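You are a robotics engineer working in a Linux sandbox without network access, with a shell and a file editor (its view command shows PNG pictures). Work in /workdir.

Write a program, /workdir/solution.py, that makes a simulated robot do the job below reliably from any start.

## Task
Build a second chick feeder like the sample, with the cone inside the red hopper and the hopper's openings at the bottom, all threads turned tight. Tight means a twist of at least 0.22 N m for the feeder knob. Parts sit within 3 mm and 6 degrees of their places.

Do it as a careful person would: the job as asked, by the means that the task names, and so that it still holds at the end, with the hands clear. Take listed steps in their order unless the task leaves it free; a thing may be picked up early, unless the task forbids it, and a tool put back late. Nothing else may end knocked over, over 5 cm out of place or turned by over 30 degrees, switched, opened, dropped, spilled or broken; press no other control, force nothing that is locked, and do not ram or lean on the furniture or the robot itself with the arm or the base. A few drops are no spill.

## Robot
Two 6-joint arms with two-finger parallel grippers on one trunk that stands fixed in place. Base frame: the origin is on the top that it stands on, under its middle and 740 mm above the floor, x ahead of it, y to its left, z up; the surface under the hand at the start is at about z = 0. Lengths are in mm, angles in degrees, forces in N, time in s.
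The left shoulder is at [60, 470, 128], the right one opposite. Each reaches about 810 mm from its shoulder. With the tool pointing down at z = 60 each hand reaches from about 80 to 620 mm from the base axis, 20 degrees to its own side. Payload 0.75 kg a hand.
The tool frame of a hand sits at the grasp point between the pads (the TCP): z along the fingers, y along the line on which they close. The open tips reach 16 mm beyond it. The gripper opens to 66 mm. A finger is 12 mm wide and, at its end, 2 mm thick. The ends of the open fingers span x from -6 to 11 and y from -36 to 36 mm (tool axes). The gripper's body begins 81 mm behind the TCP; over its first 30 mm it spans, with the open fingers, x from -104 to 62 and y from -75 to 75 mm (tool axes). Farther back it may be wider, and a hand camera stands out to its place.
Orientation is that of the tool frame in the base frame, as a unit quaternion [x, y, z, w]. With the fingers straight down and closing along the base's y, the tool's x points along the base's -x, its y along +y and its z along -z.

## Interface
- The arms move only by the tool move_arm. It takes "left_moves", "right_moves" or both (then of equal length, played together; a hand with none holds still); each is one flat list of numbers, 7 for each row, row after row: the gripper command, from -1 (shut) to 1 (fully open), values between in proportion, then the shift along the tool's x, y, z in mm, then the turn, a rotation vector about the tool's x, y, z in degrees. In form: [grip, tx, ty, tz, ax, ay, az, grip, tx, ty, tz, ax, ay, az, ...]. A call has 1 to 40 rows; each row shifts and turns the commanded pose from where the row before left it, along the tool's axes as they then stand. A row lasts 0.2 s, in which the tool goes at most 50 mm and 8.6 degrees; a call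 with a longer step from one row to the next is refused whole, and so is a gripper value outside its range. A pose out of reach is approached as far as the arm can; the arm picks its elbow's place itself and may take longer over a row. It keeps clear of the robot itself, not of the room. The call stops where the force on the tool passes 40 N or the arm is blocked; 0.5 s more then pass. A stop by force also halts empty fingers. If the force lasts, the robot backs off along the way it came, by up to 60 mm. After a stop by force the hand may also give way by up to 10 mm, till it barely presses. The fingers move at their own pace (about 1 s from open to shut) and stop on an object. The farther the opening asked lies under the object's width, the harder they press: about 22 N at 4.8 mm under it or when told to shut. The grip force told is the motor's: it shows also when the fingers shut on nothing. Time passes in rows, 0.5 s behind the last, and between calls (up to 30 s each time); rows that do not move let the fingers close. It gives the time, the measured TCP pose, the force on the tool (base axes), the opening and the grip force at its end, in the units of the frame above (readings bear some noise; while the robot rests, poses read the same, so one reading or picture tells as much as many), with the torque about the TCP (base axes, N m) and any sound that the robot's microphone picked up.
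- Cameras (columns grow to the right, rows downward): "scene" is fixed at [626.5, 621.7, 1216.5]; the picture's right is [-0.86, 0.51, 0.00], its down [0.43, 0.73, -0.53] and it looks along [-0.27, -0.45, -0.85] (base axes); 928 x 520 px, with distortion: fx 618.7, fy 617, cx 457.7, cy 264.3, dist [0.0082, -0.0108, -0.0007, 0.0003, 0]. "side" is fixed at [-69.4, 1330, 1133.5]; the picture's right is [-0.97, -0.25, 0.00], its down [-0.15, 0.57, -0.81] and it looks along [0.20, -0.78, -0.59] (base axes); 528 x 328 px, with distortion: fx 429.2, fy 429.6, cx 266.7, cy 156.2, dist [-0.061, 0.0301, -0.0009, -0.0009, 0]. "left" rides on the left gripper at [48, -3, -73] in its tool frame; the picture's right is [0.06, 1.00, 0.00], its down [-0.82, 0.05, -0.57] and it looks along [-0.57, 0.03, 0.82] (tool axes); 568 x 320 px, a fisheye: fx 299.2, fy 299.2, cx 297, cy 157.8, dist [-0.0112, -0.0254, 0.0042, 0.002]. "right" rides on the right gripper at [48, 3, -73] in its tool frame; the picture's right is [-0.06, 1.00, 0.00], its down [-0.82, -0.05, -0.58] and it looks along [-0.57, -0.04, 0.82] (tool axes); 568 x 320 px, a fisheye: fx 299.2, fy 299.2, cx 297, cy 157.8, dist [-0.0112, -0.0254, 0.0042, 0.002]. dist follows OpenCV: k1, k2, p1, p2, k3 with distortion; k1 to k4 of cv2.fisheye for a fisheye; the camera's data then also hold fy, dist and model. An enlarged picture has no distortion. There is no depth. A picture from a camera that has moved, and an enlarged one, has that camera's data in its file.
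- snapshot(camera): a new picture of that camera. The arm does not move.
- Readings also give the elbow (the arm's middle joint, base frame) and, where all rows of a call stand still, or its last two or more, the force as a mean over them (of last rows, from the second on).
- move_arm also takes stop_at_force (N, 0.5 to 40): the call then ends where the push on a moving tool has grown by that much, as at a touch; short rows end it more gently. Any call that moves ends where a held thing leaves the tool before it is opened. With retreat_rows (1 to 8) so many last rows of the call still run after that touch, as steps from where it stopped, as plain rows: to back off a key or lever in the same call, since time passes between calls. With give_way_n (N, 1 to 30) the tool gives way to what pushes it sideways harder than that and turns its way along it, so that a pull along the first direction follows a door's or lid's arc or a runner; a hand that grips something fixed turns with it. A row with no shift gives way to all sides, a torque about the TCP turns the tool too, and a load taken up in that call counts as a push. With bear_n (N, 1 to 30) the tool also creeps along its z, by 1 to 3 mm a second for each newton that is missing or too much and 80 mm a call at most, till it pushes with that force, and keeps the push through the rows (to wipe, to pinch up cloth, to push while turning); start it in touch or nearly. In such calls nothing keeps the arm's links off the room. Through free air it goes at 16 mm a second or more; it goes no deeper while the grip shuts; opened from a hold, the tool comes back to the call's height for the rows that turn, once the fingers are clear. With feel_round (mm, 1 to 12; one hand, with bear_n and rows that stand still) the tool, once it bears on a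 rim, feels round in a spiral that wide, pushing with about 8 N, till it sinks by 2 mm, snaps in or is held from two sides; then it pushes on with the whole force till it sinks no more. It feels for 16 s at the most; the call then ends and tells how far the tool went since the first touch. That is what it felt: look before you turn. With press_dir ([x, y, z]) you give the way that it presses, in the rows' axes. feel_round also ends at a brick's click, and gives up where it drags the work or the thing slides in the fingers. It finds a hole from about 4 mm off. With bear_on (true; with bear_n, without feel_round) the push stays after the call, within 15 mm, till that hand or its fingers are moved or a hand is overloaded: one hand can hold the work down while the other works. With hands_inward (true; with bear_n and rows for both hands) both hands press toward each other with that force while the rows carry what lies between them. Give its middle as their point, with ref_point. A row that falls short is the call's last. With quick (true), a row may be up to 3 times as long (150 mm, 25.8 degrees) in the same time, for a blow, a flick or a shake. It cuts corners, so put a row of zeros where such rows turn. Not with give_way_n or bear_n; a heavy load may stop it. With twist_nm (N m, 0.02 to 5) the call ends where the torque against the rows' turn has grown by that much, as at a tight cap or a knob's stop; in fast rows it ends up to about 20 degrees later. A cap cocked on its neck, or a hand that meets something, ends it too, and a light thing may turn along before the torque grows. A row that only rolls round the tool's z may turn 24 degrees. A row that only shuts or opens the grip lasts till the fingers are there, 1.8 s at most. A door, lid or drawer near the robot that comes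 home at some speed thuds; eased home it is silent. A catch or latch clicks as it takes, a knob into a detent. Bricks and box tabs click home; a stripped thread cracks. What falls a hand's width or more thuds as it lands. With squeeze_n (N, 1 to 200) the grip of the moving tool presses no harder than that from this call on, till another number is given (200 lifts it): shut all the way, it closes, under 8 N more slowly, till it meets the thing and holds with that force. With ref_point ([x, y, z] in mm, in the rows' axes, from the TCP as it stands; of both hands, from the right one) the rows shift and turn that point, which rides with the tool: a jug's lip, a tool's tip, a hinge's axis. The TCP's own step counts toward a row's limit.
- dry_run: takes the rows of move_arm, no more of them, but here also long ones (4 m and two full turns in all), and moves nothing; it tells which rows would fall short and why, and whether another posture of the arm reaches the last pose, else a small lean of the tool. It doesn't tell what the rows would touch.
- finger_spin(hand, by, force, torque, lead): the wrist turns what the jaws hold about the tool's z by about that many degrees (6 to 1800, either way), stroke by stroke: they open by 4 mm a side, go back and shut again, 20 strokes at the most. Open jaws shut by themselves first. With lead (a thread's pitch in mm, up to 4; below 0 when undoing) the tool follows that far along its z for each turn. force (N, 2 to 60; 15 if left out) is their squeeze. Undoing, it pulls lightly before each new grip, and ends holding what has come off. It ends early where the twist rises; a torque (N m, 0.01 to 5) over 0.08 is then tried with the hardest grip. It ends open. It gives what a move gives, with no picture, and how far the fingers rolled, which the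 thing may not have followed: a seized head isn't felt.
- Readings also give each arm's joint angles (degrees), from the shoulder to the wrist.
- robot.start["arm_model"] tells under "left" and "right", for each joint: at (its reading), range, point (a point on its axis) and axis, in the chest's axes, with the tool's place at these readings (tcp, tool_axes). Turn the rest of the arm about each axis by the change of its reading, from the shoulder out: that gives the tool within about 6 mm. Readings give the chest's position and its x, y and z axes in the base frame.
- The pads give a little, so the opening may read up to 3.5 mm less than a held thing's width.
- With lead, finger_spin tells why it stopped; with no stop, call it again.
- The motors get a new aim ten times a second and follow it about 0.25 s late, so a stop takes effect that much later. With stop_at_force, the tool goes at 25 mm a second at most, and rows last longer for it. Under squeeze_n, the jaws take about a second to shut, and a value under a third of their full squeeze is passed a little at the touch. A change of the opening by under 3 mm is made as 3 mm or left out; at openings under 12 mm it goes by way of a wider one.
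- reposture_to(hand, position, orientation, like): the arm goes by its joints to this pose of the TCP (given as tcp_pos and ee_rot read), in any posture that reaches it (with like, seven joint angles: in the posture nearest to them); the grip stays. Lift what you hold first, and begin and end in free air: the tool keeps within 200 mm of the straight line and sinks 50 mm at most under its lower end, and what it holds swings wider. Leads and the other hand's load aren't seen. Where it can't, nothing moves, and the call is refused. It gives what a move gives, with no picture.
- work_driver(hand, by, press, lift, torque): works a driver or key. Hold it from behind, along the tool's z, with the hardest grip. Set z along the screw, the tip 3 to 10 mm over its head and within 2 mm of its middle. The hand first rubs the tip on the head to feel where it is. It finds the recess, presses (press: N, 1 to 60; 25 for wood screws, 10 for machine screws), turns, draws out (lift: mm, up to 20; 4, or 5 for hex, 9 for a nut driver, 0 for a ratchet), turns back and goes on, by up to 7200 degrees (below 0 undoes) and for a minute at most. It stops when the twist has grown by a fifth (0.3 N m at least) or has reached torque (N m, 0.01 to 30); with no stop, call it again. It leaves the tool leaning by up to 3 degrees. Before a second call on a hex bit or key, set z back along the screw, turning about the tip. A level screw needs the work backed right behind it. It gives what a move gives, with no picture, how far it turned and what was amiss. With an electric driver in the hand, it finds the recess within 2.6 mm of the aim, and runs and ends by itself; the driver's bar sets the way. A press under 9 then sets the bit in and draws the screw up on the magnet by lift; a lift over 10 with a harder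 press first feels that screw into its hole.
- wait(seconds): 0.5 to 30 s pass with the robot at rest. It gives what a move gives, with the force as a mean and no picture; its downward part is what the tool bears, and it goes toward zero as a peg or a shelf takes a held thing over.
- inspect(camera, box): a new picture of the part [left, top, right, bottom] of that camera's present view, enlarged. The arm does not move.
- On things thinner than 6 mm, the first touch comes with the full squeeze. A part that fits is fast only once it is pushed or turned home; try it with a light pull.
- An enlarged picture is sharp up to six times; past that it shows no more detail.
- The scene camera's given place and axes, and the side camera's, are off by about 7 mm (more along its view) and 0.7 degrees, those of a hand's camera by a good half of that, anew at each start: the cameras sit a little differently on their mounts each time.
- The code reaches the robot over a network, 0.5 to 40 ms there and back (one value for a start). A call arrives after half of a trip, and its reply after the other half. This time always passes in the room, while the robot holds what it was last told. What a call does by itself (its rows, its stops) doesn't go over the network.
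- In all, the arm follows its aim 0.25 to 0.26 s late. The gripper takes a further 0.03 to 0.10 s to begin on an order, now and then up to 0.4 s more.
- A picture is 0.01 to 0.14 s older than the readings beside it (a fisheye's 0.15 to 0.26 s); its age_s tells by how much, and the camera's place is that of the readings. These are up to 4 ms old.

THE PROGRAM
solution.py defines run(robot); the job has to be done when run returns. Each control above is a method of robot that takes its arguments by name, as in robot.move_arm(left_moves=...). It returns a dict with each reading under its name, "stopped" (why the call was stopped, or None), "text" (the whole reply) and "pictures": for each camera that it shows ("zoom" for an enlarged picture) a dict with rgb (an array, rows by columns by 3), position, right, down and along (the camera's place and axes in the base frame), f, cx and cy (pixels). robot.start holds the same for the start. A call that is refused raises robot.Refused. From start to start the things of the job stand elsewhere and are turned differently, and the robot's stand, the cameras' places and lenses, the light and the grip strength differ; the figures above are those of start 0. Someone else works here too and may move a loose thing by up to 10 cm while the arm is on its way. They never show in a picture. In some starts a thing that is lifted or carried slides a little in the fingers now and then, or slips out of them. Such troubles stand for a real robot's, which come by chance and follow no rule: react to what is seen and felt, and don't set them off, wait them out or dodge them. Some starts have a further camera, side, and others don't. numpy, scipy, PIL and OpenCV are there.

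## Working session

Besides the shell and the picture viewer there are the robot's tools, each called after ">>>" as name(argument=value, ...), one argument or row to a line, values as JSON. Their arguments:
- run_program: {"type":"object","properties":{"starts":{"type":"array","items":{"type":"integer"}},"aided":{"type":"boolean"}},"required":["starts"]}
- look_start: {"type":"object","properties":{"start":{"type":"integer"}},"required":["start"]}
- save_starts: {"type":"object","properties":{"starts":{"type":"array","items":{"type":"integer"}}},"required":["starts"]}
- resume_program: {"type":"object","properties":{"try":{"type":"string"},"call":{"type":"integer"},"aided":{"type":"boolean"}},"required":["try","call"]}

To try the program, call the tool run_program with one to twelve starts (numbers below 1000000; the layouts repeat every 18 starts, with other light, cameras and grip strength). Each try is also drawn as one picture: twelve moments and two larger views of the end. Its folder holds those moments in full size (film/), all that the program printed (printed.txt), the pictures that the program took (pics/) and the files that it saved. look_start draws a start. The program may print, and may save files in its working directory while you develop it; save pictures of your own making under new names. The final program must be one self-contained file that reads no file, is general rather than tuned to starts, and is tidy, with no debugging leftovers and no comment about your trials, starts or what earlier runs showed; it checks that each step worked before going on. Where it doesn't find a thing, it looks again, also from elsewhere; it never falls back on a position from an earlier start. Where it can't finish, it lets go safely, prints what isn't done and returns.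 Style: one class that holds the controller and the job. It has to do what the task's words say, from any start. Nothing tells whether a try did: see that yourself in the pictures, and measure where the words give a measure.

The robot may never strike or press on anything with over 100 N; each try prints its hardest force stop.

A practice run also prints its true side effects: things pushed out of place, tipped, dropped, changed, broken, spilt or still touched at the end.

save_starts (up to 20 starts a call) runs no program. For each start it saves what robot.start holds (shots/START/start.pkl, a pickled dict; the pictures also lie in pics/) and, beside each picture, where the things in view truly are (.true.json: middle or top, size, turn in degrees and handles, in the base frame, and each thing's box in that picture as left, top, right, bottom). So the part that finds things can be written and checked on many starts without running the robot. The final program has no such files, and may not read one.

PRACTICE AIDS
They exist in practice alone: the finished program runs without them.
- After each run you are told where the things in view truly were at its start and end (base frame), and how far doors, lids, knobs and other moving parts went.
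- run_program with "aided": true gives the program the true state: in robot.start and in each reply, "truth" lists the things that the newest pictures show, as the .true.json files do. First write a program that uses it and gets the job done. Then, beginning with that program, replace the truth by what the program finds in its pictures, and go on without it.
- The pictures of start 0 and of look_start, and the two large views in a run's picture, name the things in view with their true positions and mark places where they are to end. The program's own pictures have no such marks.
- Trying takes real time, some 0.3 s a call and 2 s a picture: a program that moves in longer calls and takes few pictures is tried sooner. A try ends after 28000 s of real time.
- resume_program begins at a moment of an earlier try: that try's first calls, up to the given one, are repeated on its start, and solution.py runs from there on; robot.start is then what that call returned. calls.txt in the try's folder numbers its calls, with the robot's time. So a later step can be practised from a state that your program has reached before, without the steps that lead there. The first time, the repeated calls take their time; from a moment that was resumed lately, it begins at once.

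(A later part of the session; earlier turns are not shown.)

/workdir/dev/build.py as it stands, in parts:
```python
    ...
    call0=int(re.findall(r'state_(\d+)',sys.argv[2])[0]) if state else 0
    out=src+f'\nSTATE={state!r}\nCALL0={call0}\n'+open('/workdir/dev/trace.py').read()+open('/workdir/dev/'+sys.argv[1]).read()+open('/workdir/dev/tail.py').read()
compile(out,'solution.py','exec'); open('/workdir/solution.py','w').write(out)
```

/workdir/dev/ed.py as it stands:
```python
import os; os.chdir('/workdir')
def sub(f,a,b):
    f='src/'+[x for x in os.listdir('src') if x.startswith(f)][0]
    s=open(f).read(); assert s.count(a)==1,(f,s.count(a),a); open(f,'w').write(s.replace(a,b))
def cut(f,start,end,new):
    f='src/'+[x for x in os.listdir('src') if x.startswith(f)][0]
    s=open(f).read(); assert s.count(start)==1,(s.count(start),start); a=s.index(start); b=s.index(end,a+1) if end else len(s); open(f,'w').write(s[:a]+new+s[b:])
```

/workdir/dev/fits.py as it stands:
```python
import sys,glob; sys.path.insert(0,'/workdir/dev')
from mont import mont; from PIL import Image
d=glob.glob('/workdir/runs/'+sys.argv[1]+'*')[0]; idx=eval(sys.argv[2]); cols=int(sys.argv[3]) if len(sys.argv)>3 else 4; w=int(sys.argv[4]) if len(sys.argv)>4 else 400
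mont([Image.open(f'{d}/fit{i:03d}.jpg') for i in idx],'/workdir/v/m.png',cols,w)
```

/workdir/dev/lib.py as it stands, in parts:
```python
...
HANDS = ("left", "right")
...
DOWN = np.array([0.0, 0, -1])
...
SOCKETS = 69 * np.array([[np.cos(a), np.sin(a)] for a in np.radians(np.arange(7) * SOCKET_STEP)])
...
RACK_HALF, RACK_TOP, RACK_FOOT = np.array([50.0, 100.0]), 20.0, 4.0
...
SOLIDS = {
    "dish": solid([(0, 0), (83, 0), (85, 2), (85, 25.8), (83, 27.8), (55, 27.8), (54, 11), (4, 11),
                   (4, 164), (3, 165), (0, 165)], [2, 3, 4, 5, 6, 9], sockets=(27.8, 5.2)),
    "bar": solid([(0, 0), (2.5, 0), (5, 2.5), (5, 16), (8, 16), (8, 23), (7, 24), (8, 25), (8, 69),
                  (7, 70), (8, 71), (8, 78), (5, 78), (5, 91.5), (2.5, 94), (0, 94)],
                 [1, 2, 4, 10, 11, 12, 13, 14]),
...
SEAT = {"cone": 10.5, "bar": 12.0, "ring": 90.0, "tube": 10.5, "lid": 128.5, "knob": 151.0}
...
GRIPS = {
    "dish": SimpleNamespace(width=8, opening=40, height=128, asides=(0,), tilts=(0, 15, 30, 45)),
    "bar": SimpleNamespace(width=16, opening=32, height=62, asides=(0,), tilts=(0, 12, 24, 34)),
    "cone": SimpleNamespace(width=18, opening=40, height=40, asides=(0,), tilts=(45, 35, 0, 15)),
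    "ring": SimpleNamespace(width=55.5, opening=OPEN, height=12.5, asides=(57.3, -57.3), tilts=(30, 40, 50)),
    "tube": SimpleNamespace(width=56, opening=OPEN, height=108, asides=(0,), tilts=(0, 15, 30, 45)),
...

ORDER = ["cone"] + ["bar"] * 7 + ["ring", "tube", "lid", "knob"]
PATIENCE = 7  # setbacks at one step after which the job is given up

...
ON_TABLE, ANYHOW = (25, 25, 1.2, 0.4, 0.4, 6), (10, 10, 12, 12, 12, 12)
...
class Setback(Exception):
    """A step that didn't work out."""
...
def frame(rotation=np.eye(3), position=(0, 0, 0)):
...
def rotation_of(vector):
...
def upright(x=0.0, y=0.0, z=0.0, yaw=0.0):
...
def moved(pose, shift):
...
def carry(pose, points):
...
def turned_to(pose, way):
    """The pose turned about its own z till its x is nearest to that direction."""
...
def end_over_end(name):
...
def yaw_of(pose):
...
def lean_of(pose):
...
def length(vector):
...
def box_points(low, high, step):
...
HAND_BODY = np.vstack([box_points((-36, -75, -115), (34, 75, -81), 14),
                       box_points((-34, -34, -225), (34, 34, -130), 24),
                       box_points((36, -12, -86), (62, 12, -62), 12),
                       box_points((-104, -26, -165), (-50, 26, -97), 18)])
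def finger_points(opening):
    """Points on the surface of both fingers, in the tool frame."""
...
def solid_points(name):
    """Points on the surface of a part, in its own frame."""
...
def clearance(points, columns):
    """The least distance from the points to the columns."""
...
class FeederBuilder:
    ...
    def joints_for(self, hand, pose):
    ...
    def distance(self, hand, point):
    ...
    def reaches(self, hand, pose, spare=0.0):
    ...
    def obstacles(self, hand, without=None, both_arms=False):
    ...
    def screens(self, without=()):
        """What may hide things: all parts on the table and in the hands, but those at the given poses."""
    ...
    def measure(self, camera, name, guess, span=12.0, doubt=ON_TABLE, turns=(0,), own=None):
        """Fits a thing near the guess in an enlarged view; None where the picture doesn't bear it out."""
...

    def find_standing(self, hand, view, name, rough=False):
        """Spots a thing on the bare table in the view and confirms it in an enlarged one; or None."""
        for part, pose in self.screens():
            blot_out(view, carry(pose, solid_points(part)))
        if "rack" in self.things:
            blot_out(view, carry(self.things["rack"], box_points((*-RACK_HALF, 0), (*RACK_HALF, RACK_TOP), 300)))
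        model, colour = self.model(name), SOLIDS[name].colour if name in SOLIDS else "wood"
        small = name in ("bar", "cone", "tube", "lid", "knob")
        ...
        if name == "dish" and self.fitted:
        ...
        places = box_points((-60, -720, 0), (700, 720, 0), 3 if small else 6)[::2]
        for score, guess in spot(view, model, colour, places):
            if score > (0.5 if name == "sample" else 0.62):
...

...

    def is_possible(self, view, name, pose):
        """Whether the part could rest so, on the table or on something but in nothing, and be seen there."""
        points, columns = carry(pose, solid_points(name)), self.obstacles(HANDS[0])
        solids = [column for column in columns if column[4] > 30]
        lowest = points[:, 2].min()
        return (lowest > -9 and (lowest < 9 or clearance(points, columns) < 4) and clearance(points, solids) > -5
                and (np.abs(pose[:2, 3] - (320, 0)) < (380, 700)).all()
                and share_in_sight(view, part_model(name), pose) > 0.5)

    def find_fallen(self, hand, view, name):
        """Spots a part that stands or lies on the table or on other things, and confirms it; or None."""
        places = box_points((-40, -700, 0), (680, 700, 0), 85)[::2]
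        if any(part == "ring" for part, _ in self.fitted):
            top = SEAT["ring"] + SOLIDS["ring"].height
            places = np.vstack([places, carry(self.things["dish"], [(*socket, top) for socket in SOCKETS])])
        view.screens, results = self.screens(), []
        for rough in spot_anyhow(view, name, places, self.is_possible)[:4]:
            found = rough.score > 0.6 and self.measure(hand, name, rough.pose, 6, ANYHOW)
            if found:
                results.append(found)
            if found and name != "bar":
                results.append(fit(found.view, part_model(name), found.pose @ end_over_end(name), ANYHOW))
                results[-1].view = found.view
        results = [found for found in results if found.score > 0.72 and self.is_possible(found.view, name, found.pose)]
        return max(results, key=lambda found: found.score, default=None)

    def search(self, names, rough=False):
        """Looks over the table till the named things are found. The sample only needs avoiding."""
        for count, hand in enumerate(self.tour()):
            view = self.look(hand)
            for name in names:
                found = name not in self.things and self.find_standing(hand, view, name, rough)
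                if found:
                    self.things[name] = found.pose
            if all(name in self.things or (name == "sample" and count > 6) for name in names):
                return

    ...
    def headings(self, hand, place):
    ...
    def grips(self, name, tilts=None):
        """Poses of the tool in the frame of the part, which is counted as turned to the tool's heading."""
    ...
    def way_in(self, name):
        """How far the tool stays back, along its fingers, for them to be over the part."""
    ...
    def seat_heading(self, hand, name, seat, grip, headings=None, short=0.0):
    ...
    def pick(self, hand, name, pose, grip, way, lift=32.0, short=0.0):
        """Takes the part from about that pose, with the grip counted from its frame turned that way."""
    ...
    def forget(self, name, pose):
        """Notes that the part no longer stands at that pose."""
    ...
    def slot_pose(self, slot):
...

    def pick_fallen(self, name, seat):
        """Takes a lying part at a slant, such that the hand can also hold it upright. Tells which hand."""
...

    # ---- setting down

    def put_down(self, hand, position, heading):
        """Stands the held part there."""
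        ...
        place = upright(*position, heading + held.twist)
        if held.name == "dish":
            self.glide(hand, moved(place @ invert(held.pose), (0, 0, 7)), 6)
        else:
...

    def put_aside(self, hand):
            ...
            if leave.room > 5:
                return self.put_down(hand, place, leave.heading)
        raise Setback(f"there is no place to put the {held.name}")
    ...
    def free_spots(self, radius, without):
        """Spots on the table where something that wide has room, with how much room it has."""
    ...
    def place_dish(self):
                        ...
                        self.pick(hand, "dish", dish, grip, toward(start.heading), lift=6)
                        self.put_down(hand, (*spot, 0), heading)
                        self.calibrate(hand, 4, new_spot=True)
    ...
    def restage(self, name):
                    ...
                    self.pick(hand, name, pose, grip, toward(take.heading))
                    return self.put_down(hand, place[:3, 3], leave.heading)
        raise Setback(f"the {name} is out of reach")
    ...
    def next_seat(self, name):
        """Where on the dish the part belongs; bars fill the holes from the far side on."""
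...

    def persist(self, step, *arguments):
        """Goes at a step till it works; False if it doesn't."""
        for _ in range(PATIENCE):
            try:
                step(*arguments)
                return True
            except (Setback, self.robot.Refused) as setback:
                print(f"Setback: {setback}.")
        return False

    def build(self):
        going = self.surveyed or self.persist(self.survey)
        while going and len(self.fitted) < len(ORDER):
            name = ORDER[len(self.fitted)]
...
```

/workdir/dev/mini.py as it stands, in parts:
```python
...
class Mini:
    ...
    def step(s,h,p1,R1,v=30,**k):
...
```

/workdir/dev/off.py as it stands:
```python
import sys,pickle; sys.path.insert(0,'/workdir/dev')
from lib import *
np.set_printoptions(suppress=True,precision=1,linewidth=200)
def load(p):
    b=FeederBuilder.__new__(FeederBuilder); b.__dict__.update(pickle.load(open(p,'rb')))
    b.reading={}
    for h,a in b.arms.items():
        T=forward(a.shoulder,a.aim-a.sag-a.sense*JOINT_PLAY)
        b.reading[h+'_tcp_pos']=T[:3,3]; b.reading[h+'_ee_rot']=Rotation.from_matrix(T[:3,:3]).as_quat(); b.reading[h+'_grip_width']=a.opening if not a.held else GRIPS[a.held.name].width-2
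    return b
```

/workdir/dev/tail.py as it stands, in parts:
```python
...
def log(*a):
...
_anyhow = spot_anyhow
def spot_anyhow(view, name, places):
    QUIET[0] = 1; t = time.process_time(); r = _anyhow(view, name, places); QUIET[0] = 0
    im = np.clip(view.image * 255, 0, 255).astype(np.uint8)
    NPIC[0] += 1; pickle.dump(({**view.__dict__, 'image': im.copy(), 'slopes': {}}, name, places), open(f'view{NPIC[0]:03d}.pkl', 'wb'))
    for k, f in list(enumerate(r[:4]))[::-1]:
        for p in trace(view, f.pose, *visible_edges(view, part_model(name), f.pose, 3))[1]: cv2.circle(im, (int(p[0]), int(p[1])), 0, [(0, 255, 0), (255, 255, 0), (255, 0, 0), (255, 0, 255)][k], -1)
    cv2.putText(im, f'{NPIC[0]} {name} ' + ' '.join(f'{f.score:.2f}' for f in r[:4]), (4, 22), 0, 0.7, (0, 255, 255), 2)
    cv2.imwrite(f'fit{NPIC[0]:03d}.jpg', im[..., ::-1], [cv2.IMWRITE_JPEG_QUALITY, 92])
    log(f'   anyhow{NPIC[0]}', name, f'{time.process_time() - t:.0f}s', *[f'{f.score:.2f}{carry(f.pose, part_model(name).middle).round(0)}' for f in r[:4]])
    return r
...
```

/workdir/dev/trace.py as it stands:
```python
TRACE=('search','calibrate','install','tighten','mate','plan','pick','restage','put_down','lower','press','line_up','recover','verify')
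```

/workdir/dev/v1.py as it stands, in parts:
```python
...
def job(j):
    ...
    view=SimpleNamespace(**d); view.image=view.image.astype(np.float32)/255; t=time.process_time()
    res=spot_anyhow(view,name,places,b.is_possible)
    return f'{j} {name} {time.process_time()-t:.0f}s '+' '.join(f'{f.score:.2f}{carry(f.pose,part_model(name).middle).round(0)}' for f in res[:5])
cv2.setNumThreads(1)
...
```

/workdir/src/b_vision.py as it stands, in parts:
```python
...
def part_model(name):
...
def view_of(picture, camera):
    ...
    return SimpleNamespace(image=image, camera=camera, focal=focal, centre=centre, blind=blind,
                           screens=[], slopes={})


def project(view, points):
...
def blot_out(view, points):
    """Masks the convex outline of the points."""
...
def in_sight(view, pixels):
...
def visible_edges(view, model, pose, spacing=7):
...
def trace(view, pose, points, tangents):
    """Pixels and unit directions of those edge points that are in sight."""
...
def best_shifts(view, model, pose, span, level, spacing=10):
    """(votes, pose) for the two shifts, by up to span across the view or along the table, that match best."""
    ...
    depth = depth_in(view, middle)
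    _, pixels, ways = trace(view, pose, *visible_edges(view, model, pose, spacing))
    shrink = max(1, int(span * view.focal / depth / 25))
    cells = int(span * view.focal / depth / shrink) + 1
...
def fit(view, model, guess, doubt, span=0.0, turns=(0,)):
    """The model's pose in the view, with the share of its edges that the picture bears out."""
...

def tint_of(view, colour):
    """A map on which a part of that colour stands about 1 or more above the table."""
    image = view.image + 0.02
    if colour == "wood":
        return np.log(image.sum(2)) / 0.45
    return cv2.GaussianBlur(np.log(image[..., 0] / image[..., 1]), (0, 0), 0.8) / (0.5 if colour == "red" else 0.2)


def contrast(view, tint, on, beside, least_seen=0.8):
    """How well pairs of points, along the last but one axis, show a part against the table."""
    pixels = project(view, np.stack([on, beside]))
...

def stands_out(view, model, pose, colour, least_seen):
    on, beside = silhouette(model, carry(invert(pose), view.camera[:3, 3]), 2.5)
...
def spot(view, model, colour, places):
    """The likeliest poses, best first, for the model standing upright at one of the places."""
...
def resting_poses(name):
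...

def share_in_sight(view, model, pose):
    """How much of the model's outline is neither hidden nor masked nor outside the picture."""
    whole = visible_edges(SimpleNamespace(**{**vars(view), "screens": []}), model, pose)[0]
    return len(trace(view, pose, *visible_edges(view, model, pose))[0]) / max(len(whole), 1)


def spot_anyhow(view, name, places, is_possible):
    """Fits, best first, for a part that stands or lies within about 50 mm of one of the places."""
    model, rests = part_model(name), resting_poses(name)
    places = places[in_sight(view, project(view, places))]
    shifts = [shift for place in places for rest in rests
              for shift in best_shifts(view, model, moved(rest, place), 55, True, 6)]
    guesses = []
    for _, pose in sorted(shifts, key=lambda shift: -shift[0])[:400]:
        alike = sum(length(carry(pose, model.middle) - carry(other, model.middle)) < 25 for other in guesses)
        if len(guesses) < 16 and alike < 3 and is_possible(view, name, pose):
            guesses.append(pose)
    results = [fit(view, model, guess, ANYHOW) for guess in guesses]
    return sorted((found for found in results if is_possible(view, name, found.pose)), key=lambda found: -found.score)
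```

```bash
cd /workdir/dev; python3 - <<'EOF'
from off import *
b=load('/workdir/runs/030_start48/state_298.pkl')
print([b.slot_pose(s)[:3,3].round(0) for s in b.slots], b.last_places)
EOF
sed -n 150,170p ../runs/030_start48/log.txt | cut -c1-160; python3 fits.py 030_start48 "[78,88,101]" 2 700
```

```text
[array([318., 176.,   2.]), array([318., 226.,   3.]), array([318., 276.,   3.]), array([262., 201.,   3.])] {'dish': array([244.3,  16.3, 134.4]), 'cone': array([239.7,  14.2, 222.7]), 'bar': array([261.5, 252.8, 265.9])}
   -> left tilt 0.0 aside 0.0 short 0 merit 26.6 head -62.16
[275 t457] pick left bar [262. 252.   3.] [ 0.  0. 71.]  32 0
   fit73 bar 0.83 n171 [262.5 251.5   2.9] yaw -0.0 lean 0.2 d [-0.3  0.3  0.2]
   fit74 bar 0.76 n174 [262.5 251.    3. ] yaw -0.0 lean 0.4 d [-0.5 -0.1  0.1]
[281 t468] advance left [263. 251.  74.]  8 
    -> 0.5 tool [263.1 250.6  74.5] F [ 0.  -0.9  1.2] w 31.6
    -> None tool [262.  251.9 108.5] F [-0.3 -0.1 -2. ] w 14.6 part [262.4 251.6  38. ] yaw -61.8 lean 0.3
[292 t483] mate left [-15.  67.  12.]
   DROP bar [261.7 253.3 194.8] yaw -61.5 lean 0.2
   TEXT 294 heard: thud
   RAISED mate the bar isn't between the fingers any more
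   RAISED install the bar isn't between the fingers any more
[295 t488] install bar [-15.  67.  12.]
[298 t493] find bar [-15.  67.  12.]
[298 t493] look_at_rack
   fit75 bar 0.07 n170 [319.1 326.    2.8] yaw -0.0 lean 0.3 d [ 0.5  0.3 -0. ]
   fit76 bar 0.09 n185 [255.3 257.2   2.5] yaw -0.0 lean 0.5 d [-7.3  6.7 -0.5]
   fit77 bar 0.09 n175 [262.  305.8   3. ] yaw -0.0 lean 0.3 d [-0.8  4.7 -0.1]
[304 t497] find_fallen left  bar
   anyhow78 bar 11s 1.00[318. 176.  47.] 0.97[ 627. -146.   54.] 0.96[ 620. -147.   47.] 0.94[624. -81.  46.]
   fit79 bar 0.92 n196 [317.7 177.4   3.1] yaw 2.5 lean 0.2 d [-0.4  1.7  3.2]
```

View /workdir/v/m.png

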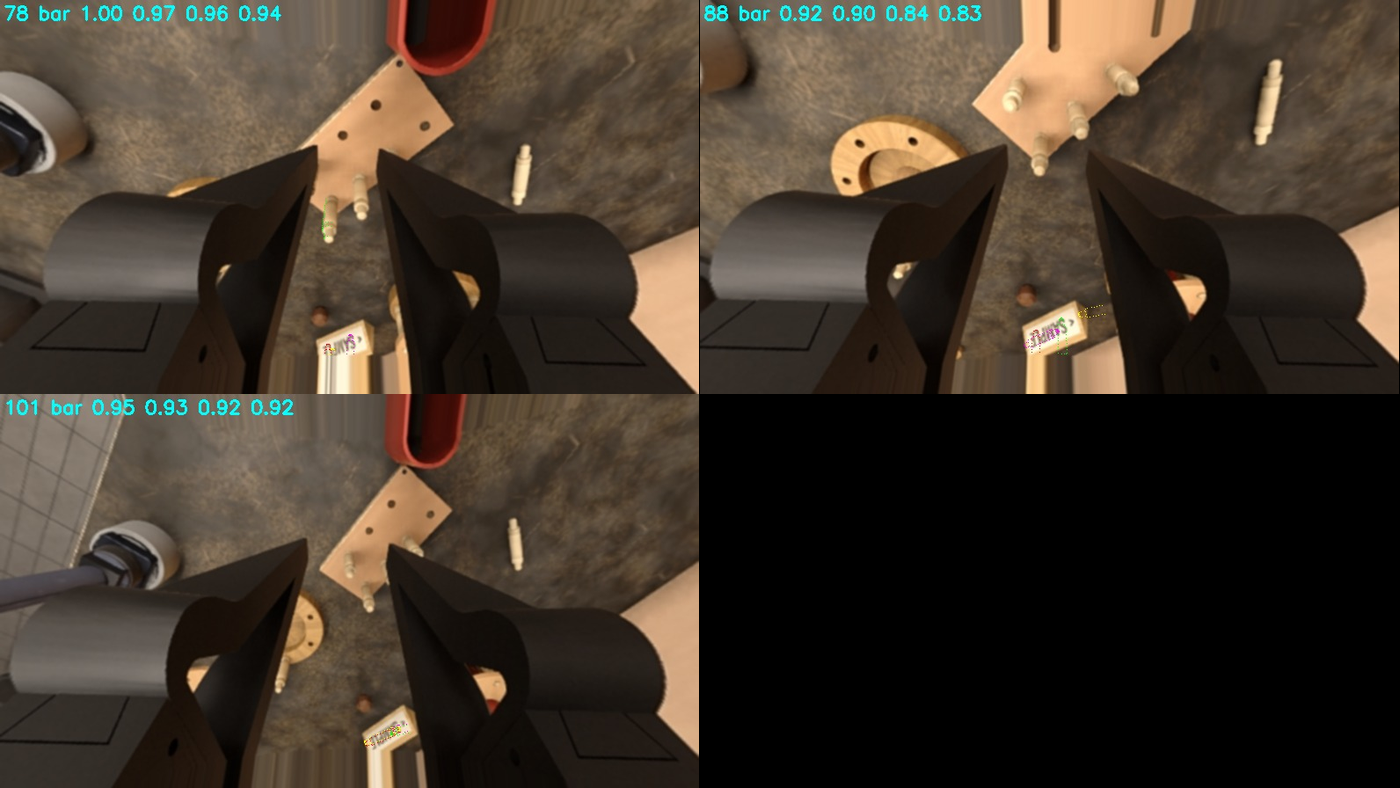

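```bash
cd /workdir/dev; cat > v2.py <<'EOF'
from off import *
b=load('/workdir/runs/030_start48/state_311.pkl')
for v in (78,88,101,110):
    d,name,places=pickle.load(open(f'/workdir/runs/030_start48/view{v:03d}.pkl','rb'))
    view=SimpleNamespace(**d); view.image=view.image.astype(np.float32)/255
    model,rests=part_model(name),resting_poses(name)
    places = places[in_sight(view, project(view, places))]
    shifts = [shift for place in places for rest in rests for shift in best_shifts(view, model, moved(rest, place), 55, True, 6)]
    shifts.sort(key=lambda s:-s[0])
    print(v,len(places),'top',[(round(s,4),carry(p,model.middle).round(0).tolist()) for s,p in shifts[:3]])
    near=[(i,round(s,4),carry(p,model.middle).round(0).tolist(),round(yaw_of(p))) for i,(s,p) in enumerate(shifts) if length(carry(p,model.middle)[:2]-(472,381))<20][:3]
    print('  near',near, project(view,np.array([472,381,8.])))
    if near:
        p=shifts[near[0][0]][1]; f=fit(view,model,p,ANYHOW); print('  ',f.score,carry(f.pose,model.middle),b.is_possible(view,name,p),share_in_sight(view,model,p),stands_out(view,model,f.pose,'wood',0.8))
EOF
python3 v2.py
```

```text
78 33 top [(np.float64(0.0232), [323.0, 173.0, 47.0]), (np.float64(0.0231), [317.0, 227.0, 47.0]), (np.float64(0.0226), [618.0, -124.0, 8.0])]
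  near [] [594.3 201.3]
88 35 top [(np.float64(0.0215), [623.0, -76.0, 47.0]), (np.float64(0.0211), [621.0, -122.0, 8.0]), (np.float64(0.021), [470.0, 380.0, 8.0])]
  near [(2, np.float64(0.021), [470.0, 380.0, 8.0], 138), (43, np.float64(0.017), [465.0, 382.0, 8.0], 138), (68, np.float64(0.0158), [466.0, 385.0, 8.0], 152)] [647.  120.2]
   0.8207299 [472.2 380.5   5.7] True 1.0 0.9996864208276721
101 43 top [(np.float64(0.0211), [610.0, -112.0, 8.0]), (np.float64(0.0205), [292.0, 1.0, 8.0]), (np.float64(0.0205), [286.0, 17.0, 8.0])]
  near [(97, np.float64(0.0142), [472.0, 380.0, 8.0], 138), (112, np.float64(0.0138), [474.0, 384.0, 8.0], 152), (133, np.float64(0.0134), [472.0, 377.0, 8.0], 137)] [587.  172.5]
   0.8292683 [472.4 380.9   5.6] True 0.6507936507936508 0.7610758929185464
110 39 top [(np.float64(0.0226), [246.0, -68.0, 47.0]), (np.float64(0.022), [470.0, 379.0, 8.0]), (np.float64(0.0219), [323.0, 278.0, 47.0])]
  near [(1, np.float64(0.022), [470.0, 379.0, 8.0], 138), (9, np.float64(0.0186), [471.0, 380.0, 8.0], 138), (173, np.float64(0.0139), [472.0, 383.0, 8.0], 137)] [704.8  69.2]
   0.8852459 [472.1 380.7   6.5] True 1.0 0.9989095723853921
```

```bash
cd /workdir; python3 - <<'EOF'
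import sys; sys.path.insert(0,'dev')
from ed import *
sub('b','''                           screens=[], slopes={})
''','''                           screens=[], slopes={}, tints={})


def altered(view, **changes):
    return SimpleNamespace(**{**vars(view), **changes})
''')
sub('b','''    _, pixels, ways = trace(view, pose, *visible_edges(view, model, pose, spacing))
    shrink''','''    _, pixels, ways = trace(altered(view, blind=0 * view.blind), pose, *visible_edges(view, model, pose, spacing))
    shrink''')
cut('b','def tint_of(view, colour):','def contrast(','''def tint_of(view, colour):
    """A map on which a part of that colour stands about 1 or more above the table."""
    if colour not in view.tints:
        image = view.image + 0.02
        redness = cv2.GaussianBlur(np.log(image[..., 0] / image[..., 1]), (0, 0), 0.8)
        view.tints = {"wood": np.log(image.sum(2)) / 0.45, "red": redness / 0.5, "brown": redness / 0.2}
    return view.tints[colour]


''')
sub('b','def stands_out(view, model, pose, colour, least_seen):','def stands_out(view, model, pose, colour, least_seen=0.8):')
cut('b', 'def share_in_sight(', None, '''def share_in_sight(view, model, pose):
    """How much of the model's outline is neither hidden nor masked nor outside the picture."""
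    whole = visible_edges(altered(view, screens=[]), model, pose)[0]
    return len(trace(view, pose, *visible_edges(view, model, pose))[0]) / max(len(whole), 1)


def spot_anyhow(view, name, places, is_possible):
    """The likeliest poses, best first, for a part that stands or lies within about 50 mm of one of the places."""
    model, rests = part_model(name), resting_poses(name)

    def likeliest(scored, count, apart):
        poses = []
        ranked = [(score + 0.5 * stands_out(view, model, pose, SOLIDS[name].colour), pose) for score, pose in scored]
        for _, pose in sorted(ranked, key=lambda entry: -entry[0]):
            alike = any(length(carry(pose, model.middle) - carry(other, model.middle)) < 20
                        and pose[:3, 2] @ other[:3, 2] > np.cos(np.radians(apart)) for other in poses)
            if len(poses) < count and not alike and is_possible(view, name, pose):
                poses.append(pose)
        return poses

    places = places[in_sight(altered(view, blind=0 * view.blind), project(view, places))]
    shifts = [shift for place in places for rest in rests
              for shift in best_shifts(view, model, moved(rest, place), 55, True, 6)]
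    shifts = [(40 * votes, pose) for votes, pose in sorted(shifts, key=lambda shift: -shift[0])[:250]]
    results = [fit(view, model, guess, ANYHOW) for guess in likeliest(shifts, 14, 25)]
    return likeliest([(found.score, found.pose) for found in results if found.score > 0.6], 4, 180)

''')
sub('d','''        for rough in spot_anyhow(view, name, places, self.is_possible)[:4]:
            found = rough.score > 0.6 and self.measure(hand, name, rough.pose, 6, ANYHOW)
''','''        for guess in spot_anyhow(view, name, places, self.is_possible):
            found = self.measure(hand, name, guess, 6, ANYHOW)
''')
s=open('dev/tail.py').read()
s=s.replace("def spot_anyhow(view, name, places):","def spot_anyhow(view, name, places, ok):").replace("_anyhow(view, name, places);","_anyhow(view, name, places, ok);").replace("'slopes': {}}","'slopes': {}, 'tints': {}}")
s=s.replace("trace(view, f.pose, *visible_edges(view, part_model(name), f.pose, 3))","trace(view, f, *visible_edges(view, part_model(name), f, 3))").replace(" + ' '.join(f'{f.score:.2f}' for f in r[:4])","").replace("f'{f.score:.2f}{carry(f.pose, part_model(name).middle).round(0)}'","f'{carry(f, part_model(name).middle).round(0)}'")
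open('dev/tail.py','w').write(s)
s=open('dev/v1.py').read()
s=s.replace("view=SimpleNamespace(**d);","view=SimpleNamespace(**{**d,'tints':{}});").replace("{f.score:.2f}{carry(f.pose,","{carry(f,").replace("Pool(4)","Pool(2)")
open('dev/v1.py','w').write(s)
EOF
python3 dev/build.py final; cd dev; time python3 v1.py
```

```text
(37, 86, 39) cone 27s [632.  41.  21.] [616. -72.  16.] [602.  56.  17.] [658.  32.  16.]
(37, 86, 44) cone 18s [426. 388.  49.] [270. 194.  17.] [294. 215.  16.] [597. 369.  25.]
(37, 102, 52) cone 12s [354. 677.  15.] [675. 590.  18.] [399. 641.  16.]
(37, 102, 57) cone 31s [440. -22.  16.] [ 553. -148.   17.] [602. -34.  20.] [625. -15.  22.]
(37, 216, 76) bar 39s 
(37, 230, 86) bar 34s [714. 332.   7.]
(37, 241, 92) bar 35s 
(41, 80, 40) cone 22s [451. 227.  22.] [661. -25.  17.] [265.  33.  16.]
(41, 162, 62) bar 39s [ 69. -21.   7.] [ 339. -122.   11.]
(48, 298, 78) bar 41s [317. 226.  48.] [607. -56.   6.] [ 603. -102.    9.] [ 624. -129.    1.]
(48, 311, 88) bar 38s [472. 381.   6.] [608. -57.  11.] [ 602. -109.    8.] [599. -17.  46.]
(48, 311, 93) bar 27s [470. 377.   6.] [414. 689.   8.]
(48, 311, 101) bar 45s [ 653. -148.    7.] [ 611. -113.    7.] [ 590. -107.   13.]
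(48, 311, 106) bar 43s 
(48, 311, 110) bar 36s [472. 381.   6.] [ 196. -268.    5.]
(48, 454, 137) bar 38s 
(49, 136, 50) cone 25s [352.  -6.  16.] [ 552. -302.   16.] [ 550. -212.   16.] [ 588. -241.   15.]
real	4m38.907s
user	9m10.161s
sys	0m0.235s
```

```bash
cd /workdir; python3 - <<'EOF'
import sys; sys.path.insert(0,'dev')
from ed import *
sub('b','''    _, pixels, ways = trace(altered(view, blind=0 * view.blind), pose, *visible_edges(view, model, pose, spacing))
    shrink''','''    _, pixels, ways = trace(view, pose, *visible_edges(view, model, pose, spacing))
    shrink''')
cut('b', 'def spot_anyhow(', None, '''def patches(view, name):
    """Places on the table where the picture has a patch of the part's colour and of about its size."""
    part, eye = SOLIDS[name], view.camera[:3, 3]
    tint = tint_of(view, part.colour)
    tint = np.where(view.blind, 0, tint - np.percentile(tint[view.blind == 0], 30))
    levels = np.clip(80 + 40 * tint, 0, 255).astype(np.uint8)
    marked = cv2.subtract(levels, cv2.medianBlur(levels, 121)) > 32
    marked = cv2.morphologyEx(marked.astype(np.uint8), cv2.MORPH_OPEN, np.ones((5, 5)))
    _, _, stats, centres = cv2.connectedComponentsWithStats(marked)
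    rays = np.c_[(centres[1:] - view.centre) / view.focal, np.ones(len(centres) - 1)] @ view.camera[:3, :3].T
    depths = (part.radius - eye[2]) / np.minimum(rays[:, 2], -0.01)
    sizes = stats[1:, cv2.CC_STAT_AREA] * (depths / view.focal)**2 / (2 * part.radius * part.height)
    return ((eye + depths[:, None] * rays) * (1, 1, 0))[(sizes > 0.15) & (sizes < 2.5)]


def spot_anyhow(view, name, places, is_possible):
    """The likeliest poses, best first, for a part that stands or lies within about 50 mm of one of the places."""
    model, rests = part_model(name), resting_poses(name)

    def likeliest(scored, count, apart):
        poses = []
        for _, pose in sorted(scored, key=lambda entry: -entry[0])[:150]:
            alike = any(length(carry(pose, model.middle) - carry(other, model.middle)) < 20
                        and pose[:3, 2] @ other[:3, 2] >= np.cos(np.radians(apart)) for other in poses)
            if len(poses) < count and not alike and is_possible(view, name, pose):
                poses.append(pose)
        return poses

    shifts = [shift for place in places for rest in rests
              for shift in best_shifts(view, model, moved(rest, place), 55, True, 6)]
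    results = [fit(view, model, guess, ANYHOW) for guess in likeliest(shifts, min(3 * len(places), 12), 25)]
    return likeliest([(found.score + 0.5 * stands_out(view, model, found.pose, SOLIDS[name].colour), found.pose)
                      for found in results if found.score > 0.6], 3, 180)

''')
sub('d','''    def find_standing(self, hand, view, name, rough=False):
        """Spots a thing on the bare table in the view and confirms it in an enlarged one; or None."""
        for part, pose in self.screens():
            blot_out(view, carry(pose, solid_points(part)))
        if "rack" in self.things:
            blot_out(view, carry(self.things["rack"], box_points((*-RACK_HALF, 0), (*RACK_HALF, RACK_TOP), 300)))
''','''    def bare(self, view):
        """The view with all known things masked."""
        view = altered(view, blind=view.blind.copy(), slopes={})
        for part, pose in self.screens():
            blot_out(view, carry(pose, solid_points(part)))
        if "rack" in self.things:
            blot_out(view, carry(self.things["rack"], box_points((*-RACK_HALF, 0), (*RACK_HALF, RACK_TOP), 300)))
        return view

    def find_standing(self, hand, view, name, rough=False):
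        """Spots a thing on the bare table in the view and confirms it in an enlarged one; or None."""
''')
sub('d',"in spot(view, model, colour, places):","in spot(self.bare(view), model, colour, places):")
cut('d', '    def is_possible(self', '    def search(self', '''    def is_possible(self, view, name, pose):
        """Whether the part could rest so, on the table or on something but in nothing, and be seen there."""
        points, columns = carry(pose, solid_points(name)), self.obstacles(HANDS[0])
        core = carry(pose, np.linspace((0, 0, 0), (0, 0, SOLIDS[name].height), 12))
        lowest = points[:, 2].min()
        return (lowest > -9 and (lowest < 9 or clearance(points, columns) < 4)
                and clearance(core, [column for column in columns if column[4] > 30]) > 0
                and share_in_sight(view, part_model(name), pose) > 0.5)

    def ledges(self):
        """Places on and beside the things against which a part doesn't stand out."""
        places = [carry(self.things["rack"], (x, y, z)) for x, z in ((-50, 0), (0, RACK_TOP), (50, 0)) for y in (-75, 0, 75)]
        on_top = any(part == "ring" for part, _ in self.fitted)
        for name, heights in (("dish", [14] + [SEAT["ring"] + 12] * on_top), ("ring", [6])):
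            if name in self.things:
                places += [carry(self.things[name], (*socket, z)) for socket in SOCKETS for z in heights]
        return np.array(places)

    def find_fallen(self, hand, view, name):
        """Spots a part that stands or lies on the table or on other things, and confirms it; or None."""
        view.screens, results = self.screens(), []
        for places in (patches(self.bare(view), name), self.ledges()):
            places = places[in_sight(view, project(view, places)) & (np.abs(places[:, :2] - (320, 0)) < (380, 700)).all(1)]
            for guess in spot_anyhow(view, name, places, self.is_possible):
                found = self.measure(hand, name, guess, 6, ANYHOW)
                if found and name != "bar":
                    flipped = fit(found.view, part_model(name), found.pose @ end_over_end(name), ANYHOW)
                    found.pose, found.score = max((found.pose, found.score), (flipped.pose, flipped.score),
                                                  key=lambda option: option[1])
                if found and found.score > 0.72 and self.is_possible(found.view, name, found.pose):
                    results.append(found)
            if results:
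                return max(results, key=lambda found: found.score)
        return None

''')
s=open('dev/v1.py').read()
s=s.replace("    res=spot_anyhow(view,name,places,b.is_possible)\n","""    out=''
    for places in (patches(b.bare(view),name),b.ledges()):
        places = places[in_sight(view, project(view, places)) & (np.abs(places[:, :2] - (320, 0)) < (380, 700)).all(1)]
        res=spot_anyhow(view,name,places,b.is_possible); out+=f' | n{len(places)} {time.process_time()-t:.0f}s '+' '.join(f'{carry(f,part_model(name).middle).round(0)}' for f in res)
    return f'{j} {name} '+out
""")
open('dev/v1.py','w').write(s)
EOF
python3 dev/build.py final; cd dev; time python3 v1.py
```

```text
(37, 86, 39) cone  | n1 0s  | n5 2s [312. 340.  16.] [308. 301.  34.] [317. 359.  16.]
(37, 86, 44) cone  | n2 1s  | n7 3s [268. 226.  30.] [284. 206.  16.]
(37, 102, 52) cone  | n0 0s  | n0 0s 
(37, 102, 57) cone  | n2 1s [439. -22.  16.] [455.  -7.  17.] [480. -24.  17.] | n12 5s [331. 334.  48.] [350. 380.  14.] [363. 350.  14.]
(37, 216, 76) bar  | n0 0s  | n4 2s 
(37, 230, 86) bar  | n0 0s  | n7 3s 
(37, 241, 92) bar  | n0 0s  | n7 3s 
(41, 80, 40) cone  | n2 1s [451. 227.  22.] [719.  32.  15.] | n4 2s [236.  69.  30.]
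(41, 162, 62) bar  | n4 2s [ 69. -21.   6.] | n8 5s 
(48, 298, 78) bar  | n2 1s  | n7 4s 
(48, 311, 88) bar  | n3 1s [472. 381.   6.] | n7 4s 
(48, 311, 93) bar  | n4 2s [470. 377.   6.] [297. 386.   8.] | n9 5s [312. 164.  63.] [312. 210.  64.] [292. 317.  30.]
(48, 311, 101) bar  | n2 1s [473. 381.   5.] | n10 6s [249. 355.  64.]
(48, 311, 106) bar  | n1 1s  | n8 5s 
(48, 311, 110) bar  | n1 1s [473. 381.   6.] | n19 7s [ 250. -208.   16.]
(48, 454, 137) bar  | n2 1s  | n12 5s [211.  42.  20.]
(49, 136, 50) cone  | n4 2s [352.  -6.  15.] [ 302. -108.   18.] [236. -31.  17.] | n11 4s [352.  -7.  15.] [ 383. -506.   25.] [189. -72.  33.]
real	0m34.361s
user	1m6.269s
sys	0m0.179s
```

```bash
cd /workdir; python3 - <<'EOF'
import sys; sys.path.insert(0,'dev')
from ed import *
cut('e','    def pick_fallen(self','    # ---- setting down','''    def ways_to_take(self, name, lying, tilts, hands=HANDS):
        """How the hands can take the part if it lies so, with the fingers at one of the tilts to its axis."""
        hull = np.vstack([HAND_BODY, finger_points(GRIPS[name].opening)])
        rest = carry(lying, solid_points(name))[:, 2].min()
        columns = [column for column in self.obstacles(hands[0], self.things[name]) if rest < 6 or column[4] > rest + 19]
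        for turn in [np.eye(4)] + [end_over_end(name)] * (name == "bar"):
            for tilt, grip in zip(tilts, self.grips(name, tilts)):
                grip, way = grip @ frame(position=(0, 0, -2.5 * (name == "bar"))), DOWN * np.sign(tilt)
                steps = [turned_to(lying @ turn, way) @ grip @ frame(position=(0, 0, -back))
                         for back in (0, 20, self.way_in(name) + 35)]
                if lean_of(steps[0]) < 124 or carry(steps[0], HAND_BODY)[:, 2].min() < 5:
                    continue
                for hand in (hand for hand in hands if all(self.reaches(hand, step, 2) for step in steps)):
                    room = min(clearance(carry(step, hull), columns) for step in steps)
                    merit = min(room, 14) - max(0, 50 - self.joints_for(hand, steps[0])[2]) / 4
                    if room > -2:
                        yield SimpleNamespace(merit=merit - abs(abs(tilt) - abs(tilts[0])) / 10, room=room, hand=hand,
                                              turn=turn, tilt=tilt, grip=grip, way=way)

    def take_lying(self, name, take):
        self.things[name] = self.things[name] @ take.turn
        self.pick(take.hand, name, self.things[name], take.grip, take.way)

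    def lay_handy(self, name):
        """Moves a fallen part to where, and lays it such that, a hand can take it at a slant."""
        spots, room = self.free_spots(SOLIDS[name].height / 2 + 20, self.things[name])
        for take in sorted(self.ways_to_take(name, self.things[name], ACROSS), key=lambda take: -take.merit)[:3]:
            costs = [abs(self.distance(take.hand, spot) - 440) + 2 * max(0, 70 - gap) for spot, gap in zip(spots, room)]
            for index in np.argsort(costs)[:60:10]:
                for yaw in self.headings(take.hand, spots[index])[::2]:
                    place = upright(*spots[index], 0, yaw) @ resting_poses(name)[1]
                    leaves = self.ways_to_take(name, place, (take.tilt,), (take.hand,))
                    if (any(leave.merit > 8 and np.allclose(leave.turn, np.eye(4)) for leave in leaves)
                            and any(slant.merit > 8 for slant in self.ways_to_take(name, place, SLANTS[:2]))):
                        self.take_lying(name, take)
                        return self.put_down(take.hand, turned_to(place, take.way))
        self.forget(name, self.things[name])
        raise Setback(f"no hand can get at the fallen {name}")

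    def pick_fallen(self, name, seat):
        """Takes a lying part at a slant, such that the hand can also hold it upright. Tells which hand."""
        takes = [take for take in self.ways_to_take(name, self.things[name], SLANTS) if take.room > 1]
        if not takes:
            self.lay_handy(name)
            takes = list(self.ways_to_take(name, self.things[name], SLANTS))
        for take in takes if name == "bar" else ():
            take.merit += max(self.seat_heading(take.hand, name, seat, take.grip).merit, -30)
        take = max(takes, key=lambda take: take.merit)
        self.take_lying(name, take)
        return take.hand

''')
cut('e','    def put_down(self','        if held.name == "dish":','''    def put_down(self, hand, place):
        """Sets the held part down in that pose."""
        held = self.arms[hand].held
        place = place @ upright(yaw=held.twist)
''')
sub('e',"return self.put_down(hand, place, leave.heading)","return self.put_down(hand, upright(*place, leave.heading))")
sub('z',"self.put_down(hand, (*spot, 0), heading)","self.put_down(hand, upright(*spot, 0, heading))")
sub('z',"return self.put_down(hand, place[:3, 3], leave.heading)","return self.put_down(hand, place @ upright(yaw=leave.heading))")
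sub('a','''
ORDER = [''','''SLANTS, ACROSS = (45, -45, 35, -35, 55, -55, 62, -62, 20, -20), (90, -90, 70, -70, 110, -110)  # for fallen parts

ORDER = [''')
sub('a','PATIENCE = 7  # setbacks at one step after which the job is given up','PATIENCE = 8  # setbacks at one step after which the job is given up; three of a kind end it too')
cut('z','    def persist(self','    def build(self','''    def persist(self, step, *arguments):
        """Goes at a step till it works; False if it doesn't."""
        setbacks = []
        while len(setbacks) < PATIENCE and all(setbacks.count(kind) < 4 for kind in setbacks):
            try:
                step(*arguments)
                return True
            except (Setback, self.robot.Refused) as setback:
                setbacks.append(str(setback))
                print(f"Setback: {setback}.")
        return False

''')
sub('a','three of a kind end it too','four of a kind end it too')
EOF
python3 dev/build.py final; cd dev; cat > v3.py <<'EOF'
from off import *
import time
for r,s,name in ((41,176,'bar'),(49,144,'cone'),(48,346,'bar'),(37,117,'cone')):
    b=load(f'/workdir/runs/030_start{r}/state_{s}.pkl')
    print(r,name,b.things[name][:3,3],yaw_of(b.things[name]))
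    for T in (SLANTS,ACROSS): print('  ',[(t.hand[0],t.tilt,round(t.room),round(t.merit)) for t in b.ways_to_take(name,b.things[name],T)])
    def tl(name,take): b.things[name]=b.things[name]@take.turn; print('   take',take.hand,take.tilt,take.merit)
    def pd(hand,place): b.things[name]=place; print('   put',hand,place[:3,3],place[:3,2])
    b.take_lying=tl; b.put_down=pd; t=time.time()
    b.pick_fallen(name,b.things['dish']@b.next_seat(name)); print('   ',time.time()-t)
EOF
python3 v3.py
```

```text
41 bar [ 64.1 -67.    8.4] 111.64988450313929
   []
   []Traceback (most recent call last):
  File "/workdir/dev/v3.py", line 10, in <module>
    b.pick_fallen(name,b.things['dish']@b.next_seat(name)); print('   ',time.time()-t)
    ~~~~~~~~~~~~~^^^^^^^^^^^^^^^^^^^^^^^^^^^^^^^^^^^^^^^^^
  File "/workdir/dev/lib.py", line 1385, in pick_fallen
    self.lay_handy(name)
    ~~~~~~~~~~~~~~^^^^^^
  File "/workdir/dev/lib.py", line 1379, in lay_handy
    raise Setback(f"no hand can get at the fallen {name}")
lib.Setback: no hand can get at the fallen bar
```

```bash
cd /workdir/dev; cat > v4.py <<'EOF'
from off import *
b=load(f'/workdir/runs/030_start41/state_176.pkl'); name='bar'; lying=b.things[name]; print(lying)
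hull = np.vstack([HAND_BODY, finger_points(GRIPS[name].opening)]); cols=b.obstacles('left',lying)
for turn in (np.eye(4),end_over_end(name)):
  for tilt,grip in zip(ACROSS+SLANTS[:2],b.grips(name,ACROSS+SLANTS[:2])):
    T=turned_to(lying@turn,DOWN*np.sign(tilt))@grip
    d=[clearance(carry(T,hull),[c]) for c in cols]
    print(tilt,T[:3,3],round(lean_of(T)),[b.reaches(h,T,2) for h in HANDS],b.joints_for('right',T),round(min(d)),np.round(cols[np.argmin(d)]))
EOF
python3 v4.py
```

```text
[[ -0.   -1.    0.1  64.1]
 [  0.    0.1   1.  -67. ]
 [ -1.    0.    0.    8.4]
 [  0.    0.    0.    1. ]]
90 [73.1 -5.7 17.8] 180 [False, True] [87.7 49.7 78.   0.9 64.1  7.6] -18 [  0   0  24  75 900]
-90 [73.1 -5.7 17.8] 180 [True, False] [  87.7   49.7   78.     0.9   64.1 -172.4] -20 [  0   0  24  75 900]
70 [73.5 -2.7 17.2] 160 [True, True] [86.8 35.3 54.2  2.9 93.4  6.4] -20 [  0   0  24  75 900]
-70 [73.5 -2.7 17.2] 160 [True, False] [  86.8   35.3   54.2    2.9   93.4 -173.6] -22 [  0   0  24  75 900]
110 [72.6 -8.8 17.2] 160 [False, True] [88.9 59.5 97.7 -4.3 34.5 12.7] -22 [  0   0  24  75 900]
-110 [72.6 -8.8 17.2] 160 [True, False] [  88.9   59.5   97.7   -4.3   34.5 -167.3] -22 [  0   0  24  75 900]
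45 [74.   0.6 15.2] 135 [False, False] [ 86.    3.1   0.4   6.2 140.    8.4] -14 [ 0  0 50  0 75]
-45 [74.   0.6 15.2] 135 [False, False] [  86.     3.1    0.4    6.2  140.  -171.6] -12 [ 0  0 50  0 75]
90 [ 68.8 -35.4  17.6] 180 [True, False] [  88.1   54.6   86.5    0.9   60.5 -171.9] -20 [  0   0  24  75 900]
-90 [ 68.8 -35.4  17.6] 180 [False, True] [88.1 54.6 86.5  0.9 60.5  8.1] -22 [  0   0  24  75 900]
70 [ 68.3 -38.5  17. ] 160 [True, True] [  89.5   63.8  104.9   -5.2   31.7 -165.7] -14 [ 0  0 50  0 75]
-70 [ 68.3 -38.5  17. ] 160 [False, True] [ 89.5  63.8 104.9  -5.2  31.7  14.3] -12 [ 0  0 50  0 75]
110 [ 69.2 -32.4  17.1] 160 [True, False] [  87.1   41.3   65.5    3.    88.1 -173.5] -22 [  0   0  24  75 900]
-110 [ 69.2 -32.4  17.1] 160 [True, True] [87.1 41.3 65.5  3.  88.1  6.5] -22 [  0   0  24  75 900]
45 [ 67.8 -41.7  14.9] 135 [False, False] [  91.8   66.3  123.3 -146.    16.9  -23.7] -2 [ 0  0 50  0 75]
-45 [ 67.8 -41.7  14.9] 135 [False, False] [  91.8   66.3  123.3 -146.    16.9  156.3] 1 [ 0  0 50  0 75]
```

View /workdir/runs/030_start41/fit065.jpg

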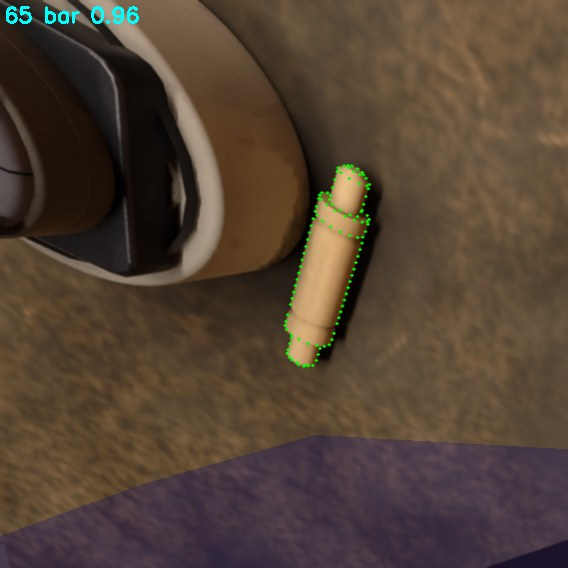

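```bash
cd /workdir; python3 - <<'EOF'
import sys; sys.path.insert(0,'dev')
from ed import *
cut('e','    def ways_to_take(self','    def take_lying(','''    def ways_to_take(self, name, lying, angles, hands=HANDS):
        """How the hands can take the part if it lies so, at one of the angles (tilt to its axis, lean aside)."""
        hull = np.vstack([HAND_BODY, finger_points(GRIPS[name].opening)])
        rest = carry(lying, solid_points(name))[:, 2].min()
        columns = [column for column in self.obstacles(hands[0], self.things[name]) if rest < 6 or column[4] > rest + 19]
        for turn in [np.eye(4)] + [end_over_end(name)] * (name == "bar"):
            for rank, (tilt, lean) in enumerate(angles):
                grip = self.grips(name, (tilt,))[0] @ frame(position=(0, 0, -(2.5 + abs(lean) / 7) * (name == "bar")))
                way = rotation_of(lean * lying[:3, 2]) @ DOWN * np.sign(tilt)
                steps = [turned_to(lying @ turn, way) @ grip @ frame(position=(0, 0, -back))
                         for back in (0, 20, self.way_in(name) + 35)]
                if lean_of(steps[0]) < 124 or carry(steps[0], HAND_BODY)[:, 2].min() < 5:
                    continue
                for hand in (hand for hand in hands if all(self.reaches(hand, step, 2) for step in steps)):
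                    room = min(clearance(carry(step, hull), columns) for step in steps)
                    merit = min(room, 14) - max(0, 50 - self.joints_for(hand, steps[0])[2]) / 4 - rank // 2 / 2
                    if room > -4:
                        yield SimpleNamespace(merit=merit, room=room, hand=hand, turn=turn, tilt=tilt, grip=grip, way=way)

''')
sub('e',"self.ways_to_take(name, place, (take.tilt,), (take.hand,))","self.ways_to_take(name, place, [(take.tilt, 0)], (take.hand,))")
sub('e',"self.put_down(take.hand, turned_to(place, take.way))","self.put_down(take.hand, turned_to(place, DOWN * np.sign(take.tilt)))")
sub('a','''SLANTS, ACROSS = (45, -45, 35, -35, 55, -55, 62, -62, 20, -20), (90, -90, 70, -70, 110, -110)  # for fallen parts
''','''
# The tool's tilt to the axis of a lying part and its lean aside: to stand the part up, and to move it.
SLANTS = [(side * tilt, 0) for tilt in (45, 35, 55, 62, 20) for side in (1, -1)]
ACROSS = [(side * tilt, lean) for lean in (0, 18, -18) for tilt in (90, 70, 110) for side in (1, -1)]
''')
EOF
python3 dev/build.py final; cd dev; python3 v3.py
```

```text
41 bar [ 64.1 -67.    8.4] 111.64988450313929
   []
   [('l', 90, 0, -1), ('r', 90, 0, -1), ('l', -90, 0, -1), ('l', 70, 2, 0), ('r', 70, 2, 0), ('l', -70, 2, 0), ('r', 110, 0, -2), ('r', -110, 0, -3), ('l', 90, 0, -1), ('l', -90, 0, -1), ('r', -90, 0, -1), ('r', 70, 4, 2), ('r', -70, 6, 4), ('l', 110, -2, -5), ('l', -110, -2, -5), ('r', -110, -2, -5)]
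   take right -70 3.664241918964443
   put right [ 467.7 -372.8    8. ] [-0.6 -0.8  0. ]
   take right 45 27.625
    0.686898946762085
49 cone [369.  -22.4  23.4] -44.9169370551421
   []
   [('l', 90, -1, -1), ('r', 90, -1, -5), ('l', -90, 1, 1), ('r', -90, 1, -3), ('r', 110, 24, 12), ('l', -110, 29, 12), ('r', -110, 29, 12), ('l', -90, 8, 6), ('l', -110, 26, 11), ('l', 90, 1, -2), ('r', 90, 1, -2), ('l', -90, -1, -4), ('r', -90, -1, -4), ('l', 110, 15, 6), ('r', 110, 15, 10), ('l', -110, 6, -2), ('r', -110, 6, 2)]Traceback (most recent call last):
  File "/workdir/dev/v3.py", line 10, in <module>
    b.pick_fallen(name,b.things['dish']@b.next_seat(name)); print('   ',time.time()-t)
    ~~~~~~~~~~~~~^^^^^^^^^^^^^^^^^^^^^^^^^^^^^^^^^^^^^^^^^
  File "/workdir/dev/lib.py", line 1388, in pick_fallen
    self.lay_handy(name)
    ~~~~~~~~~~~~~~^^^^^^
  File "/workdir/dev/lib.py", line 1382, in lay_handy
    raise Setback(f"no hand can get at the fallen {name}")
lib.Setback: no hand can get at the fallen cone
```

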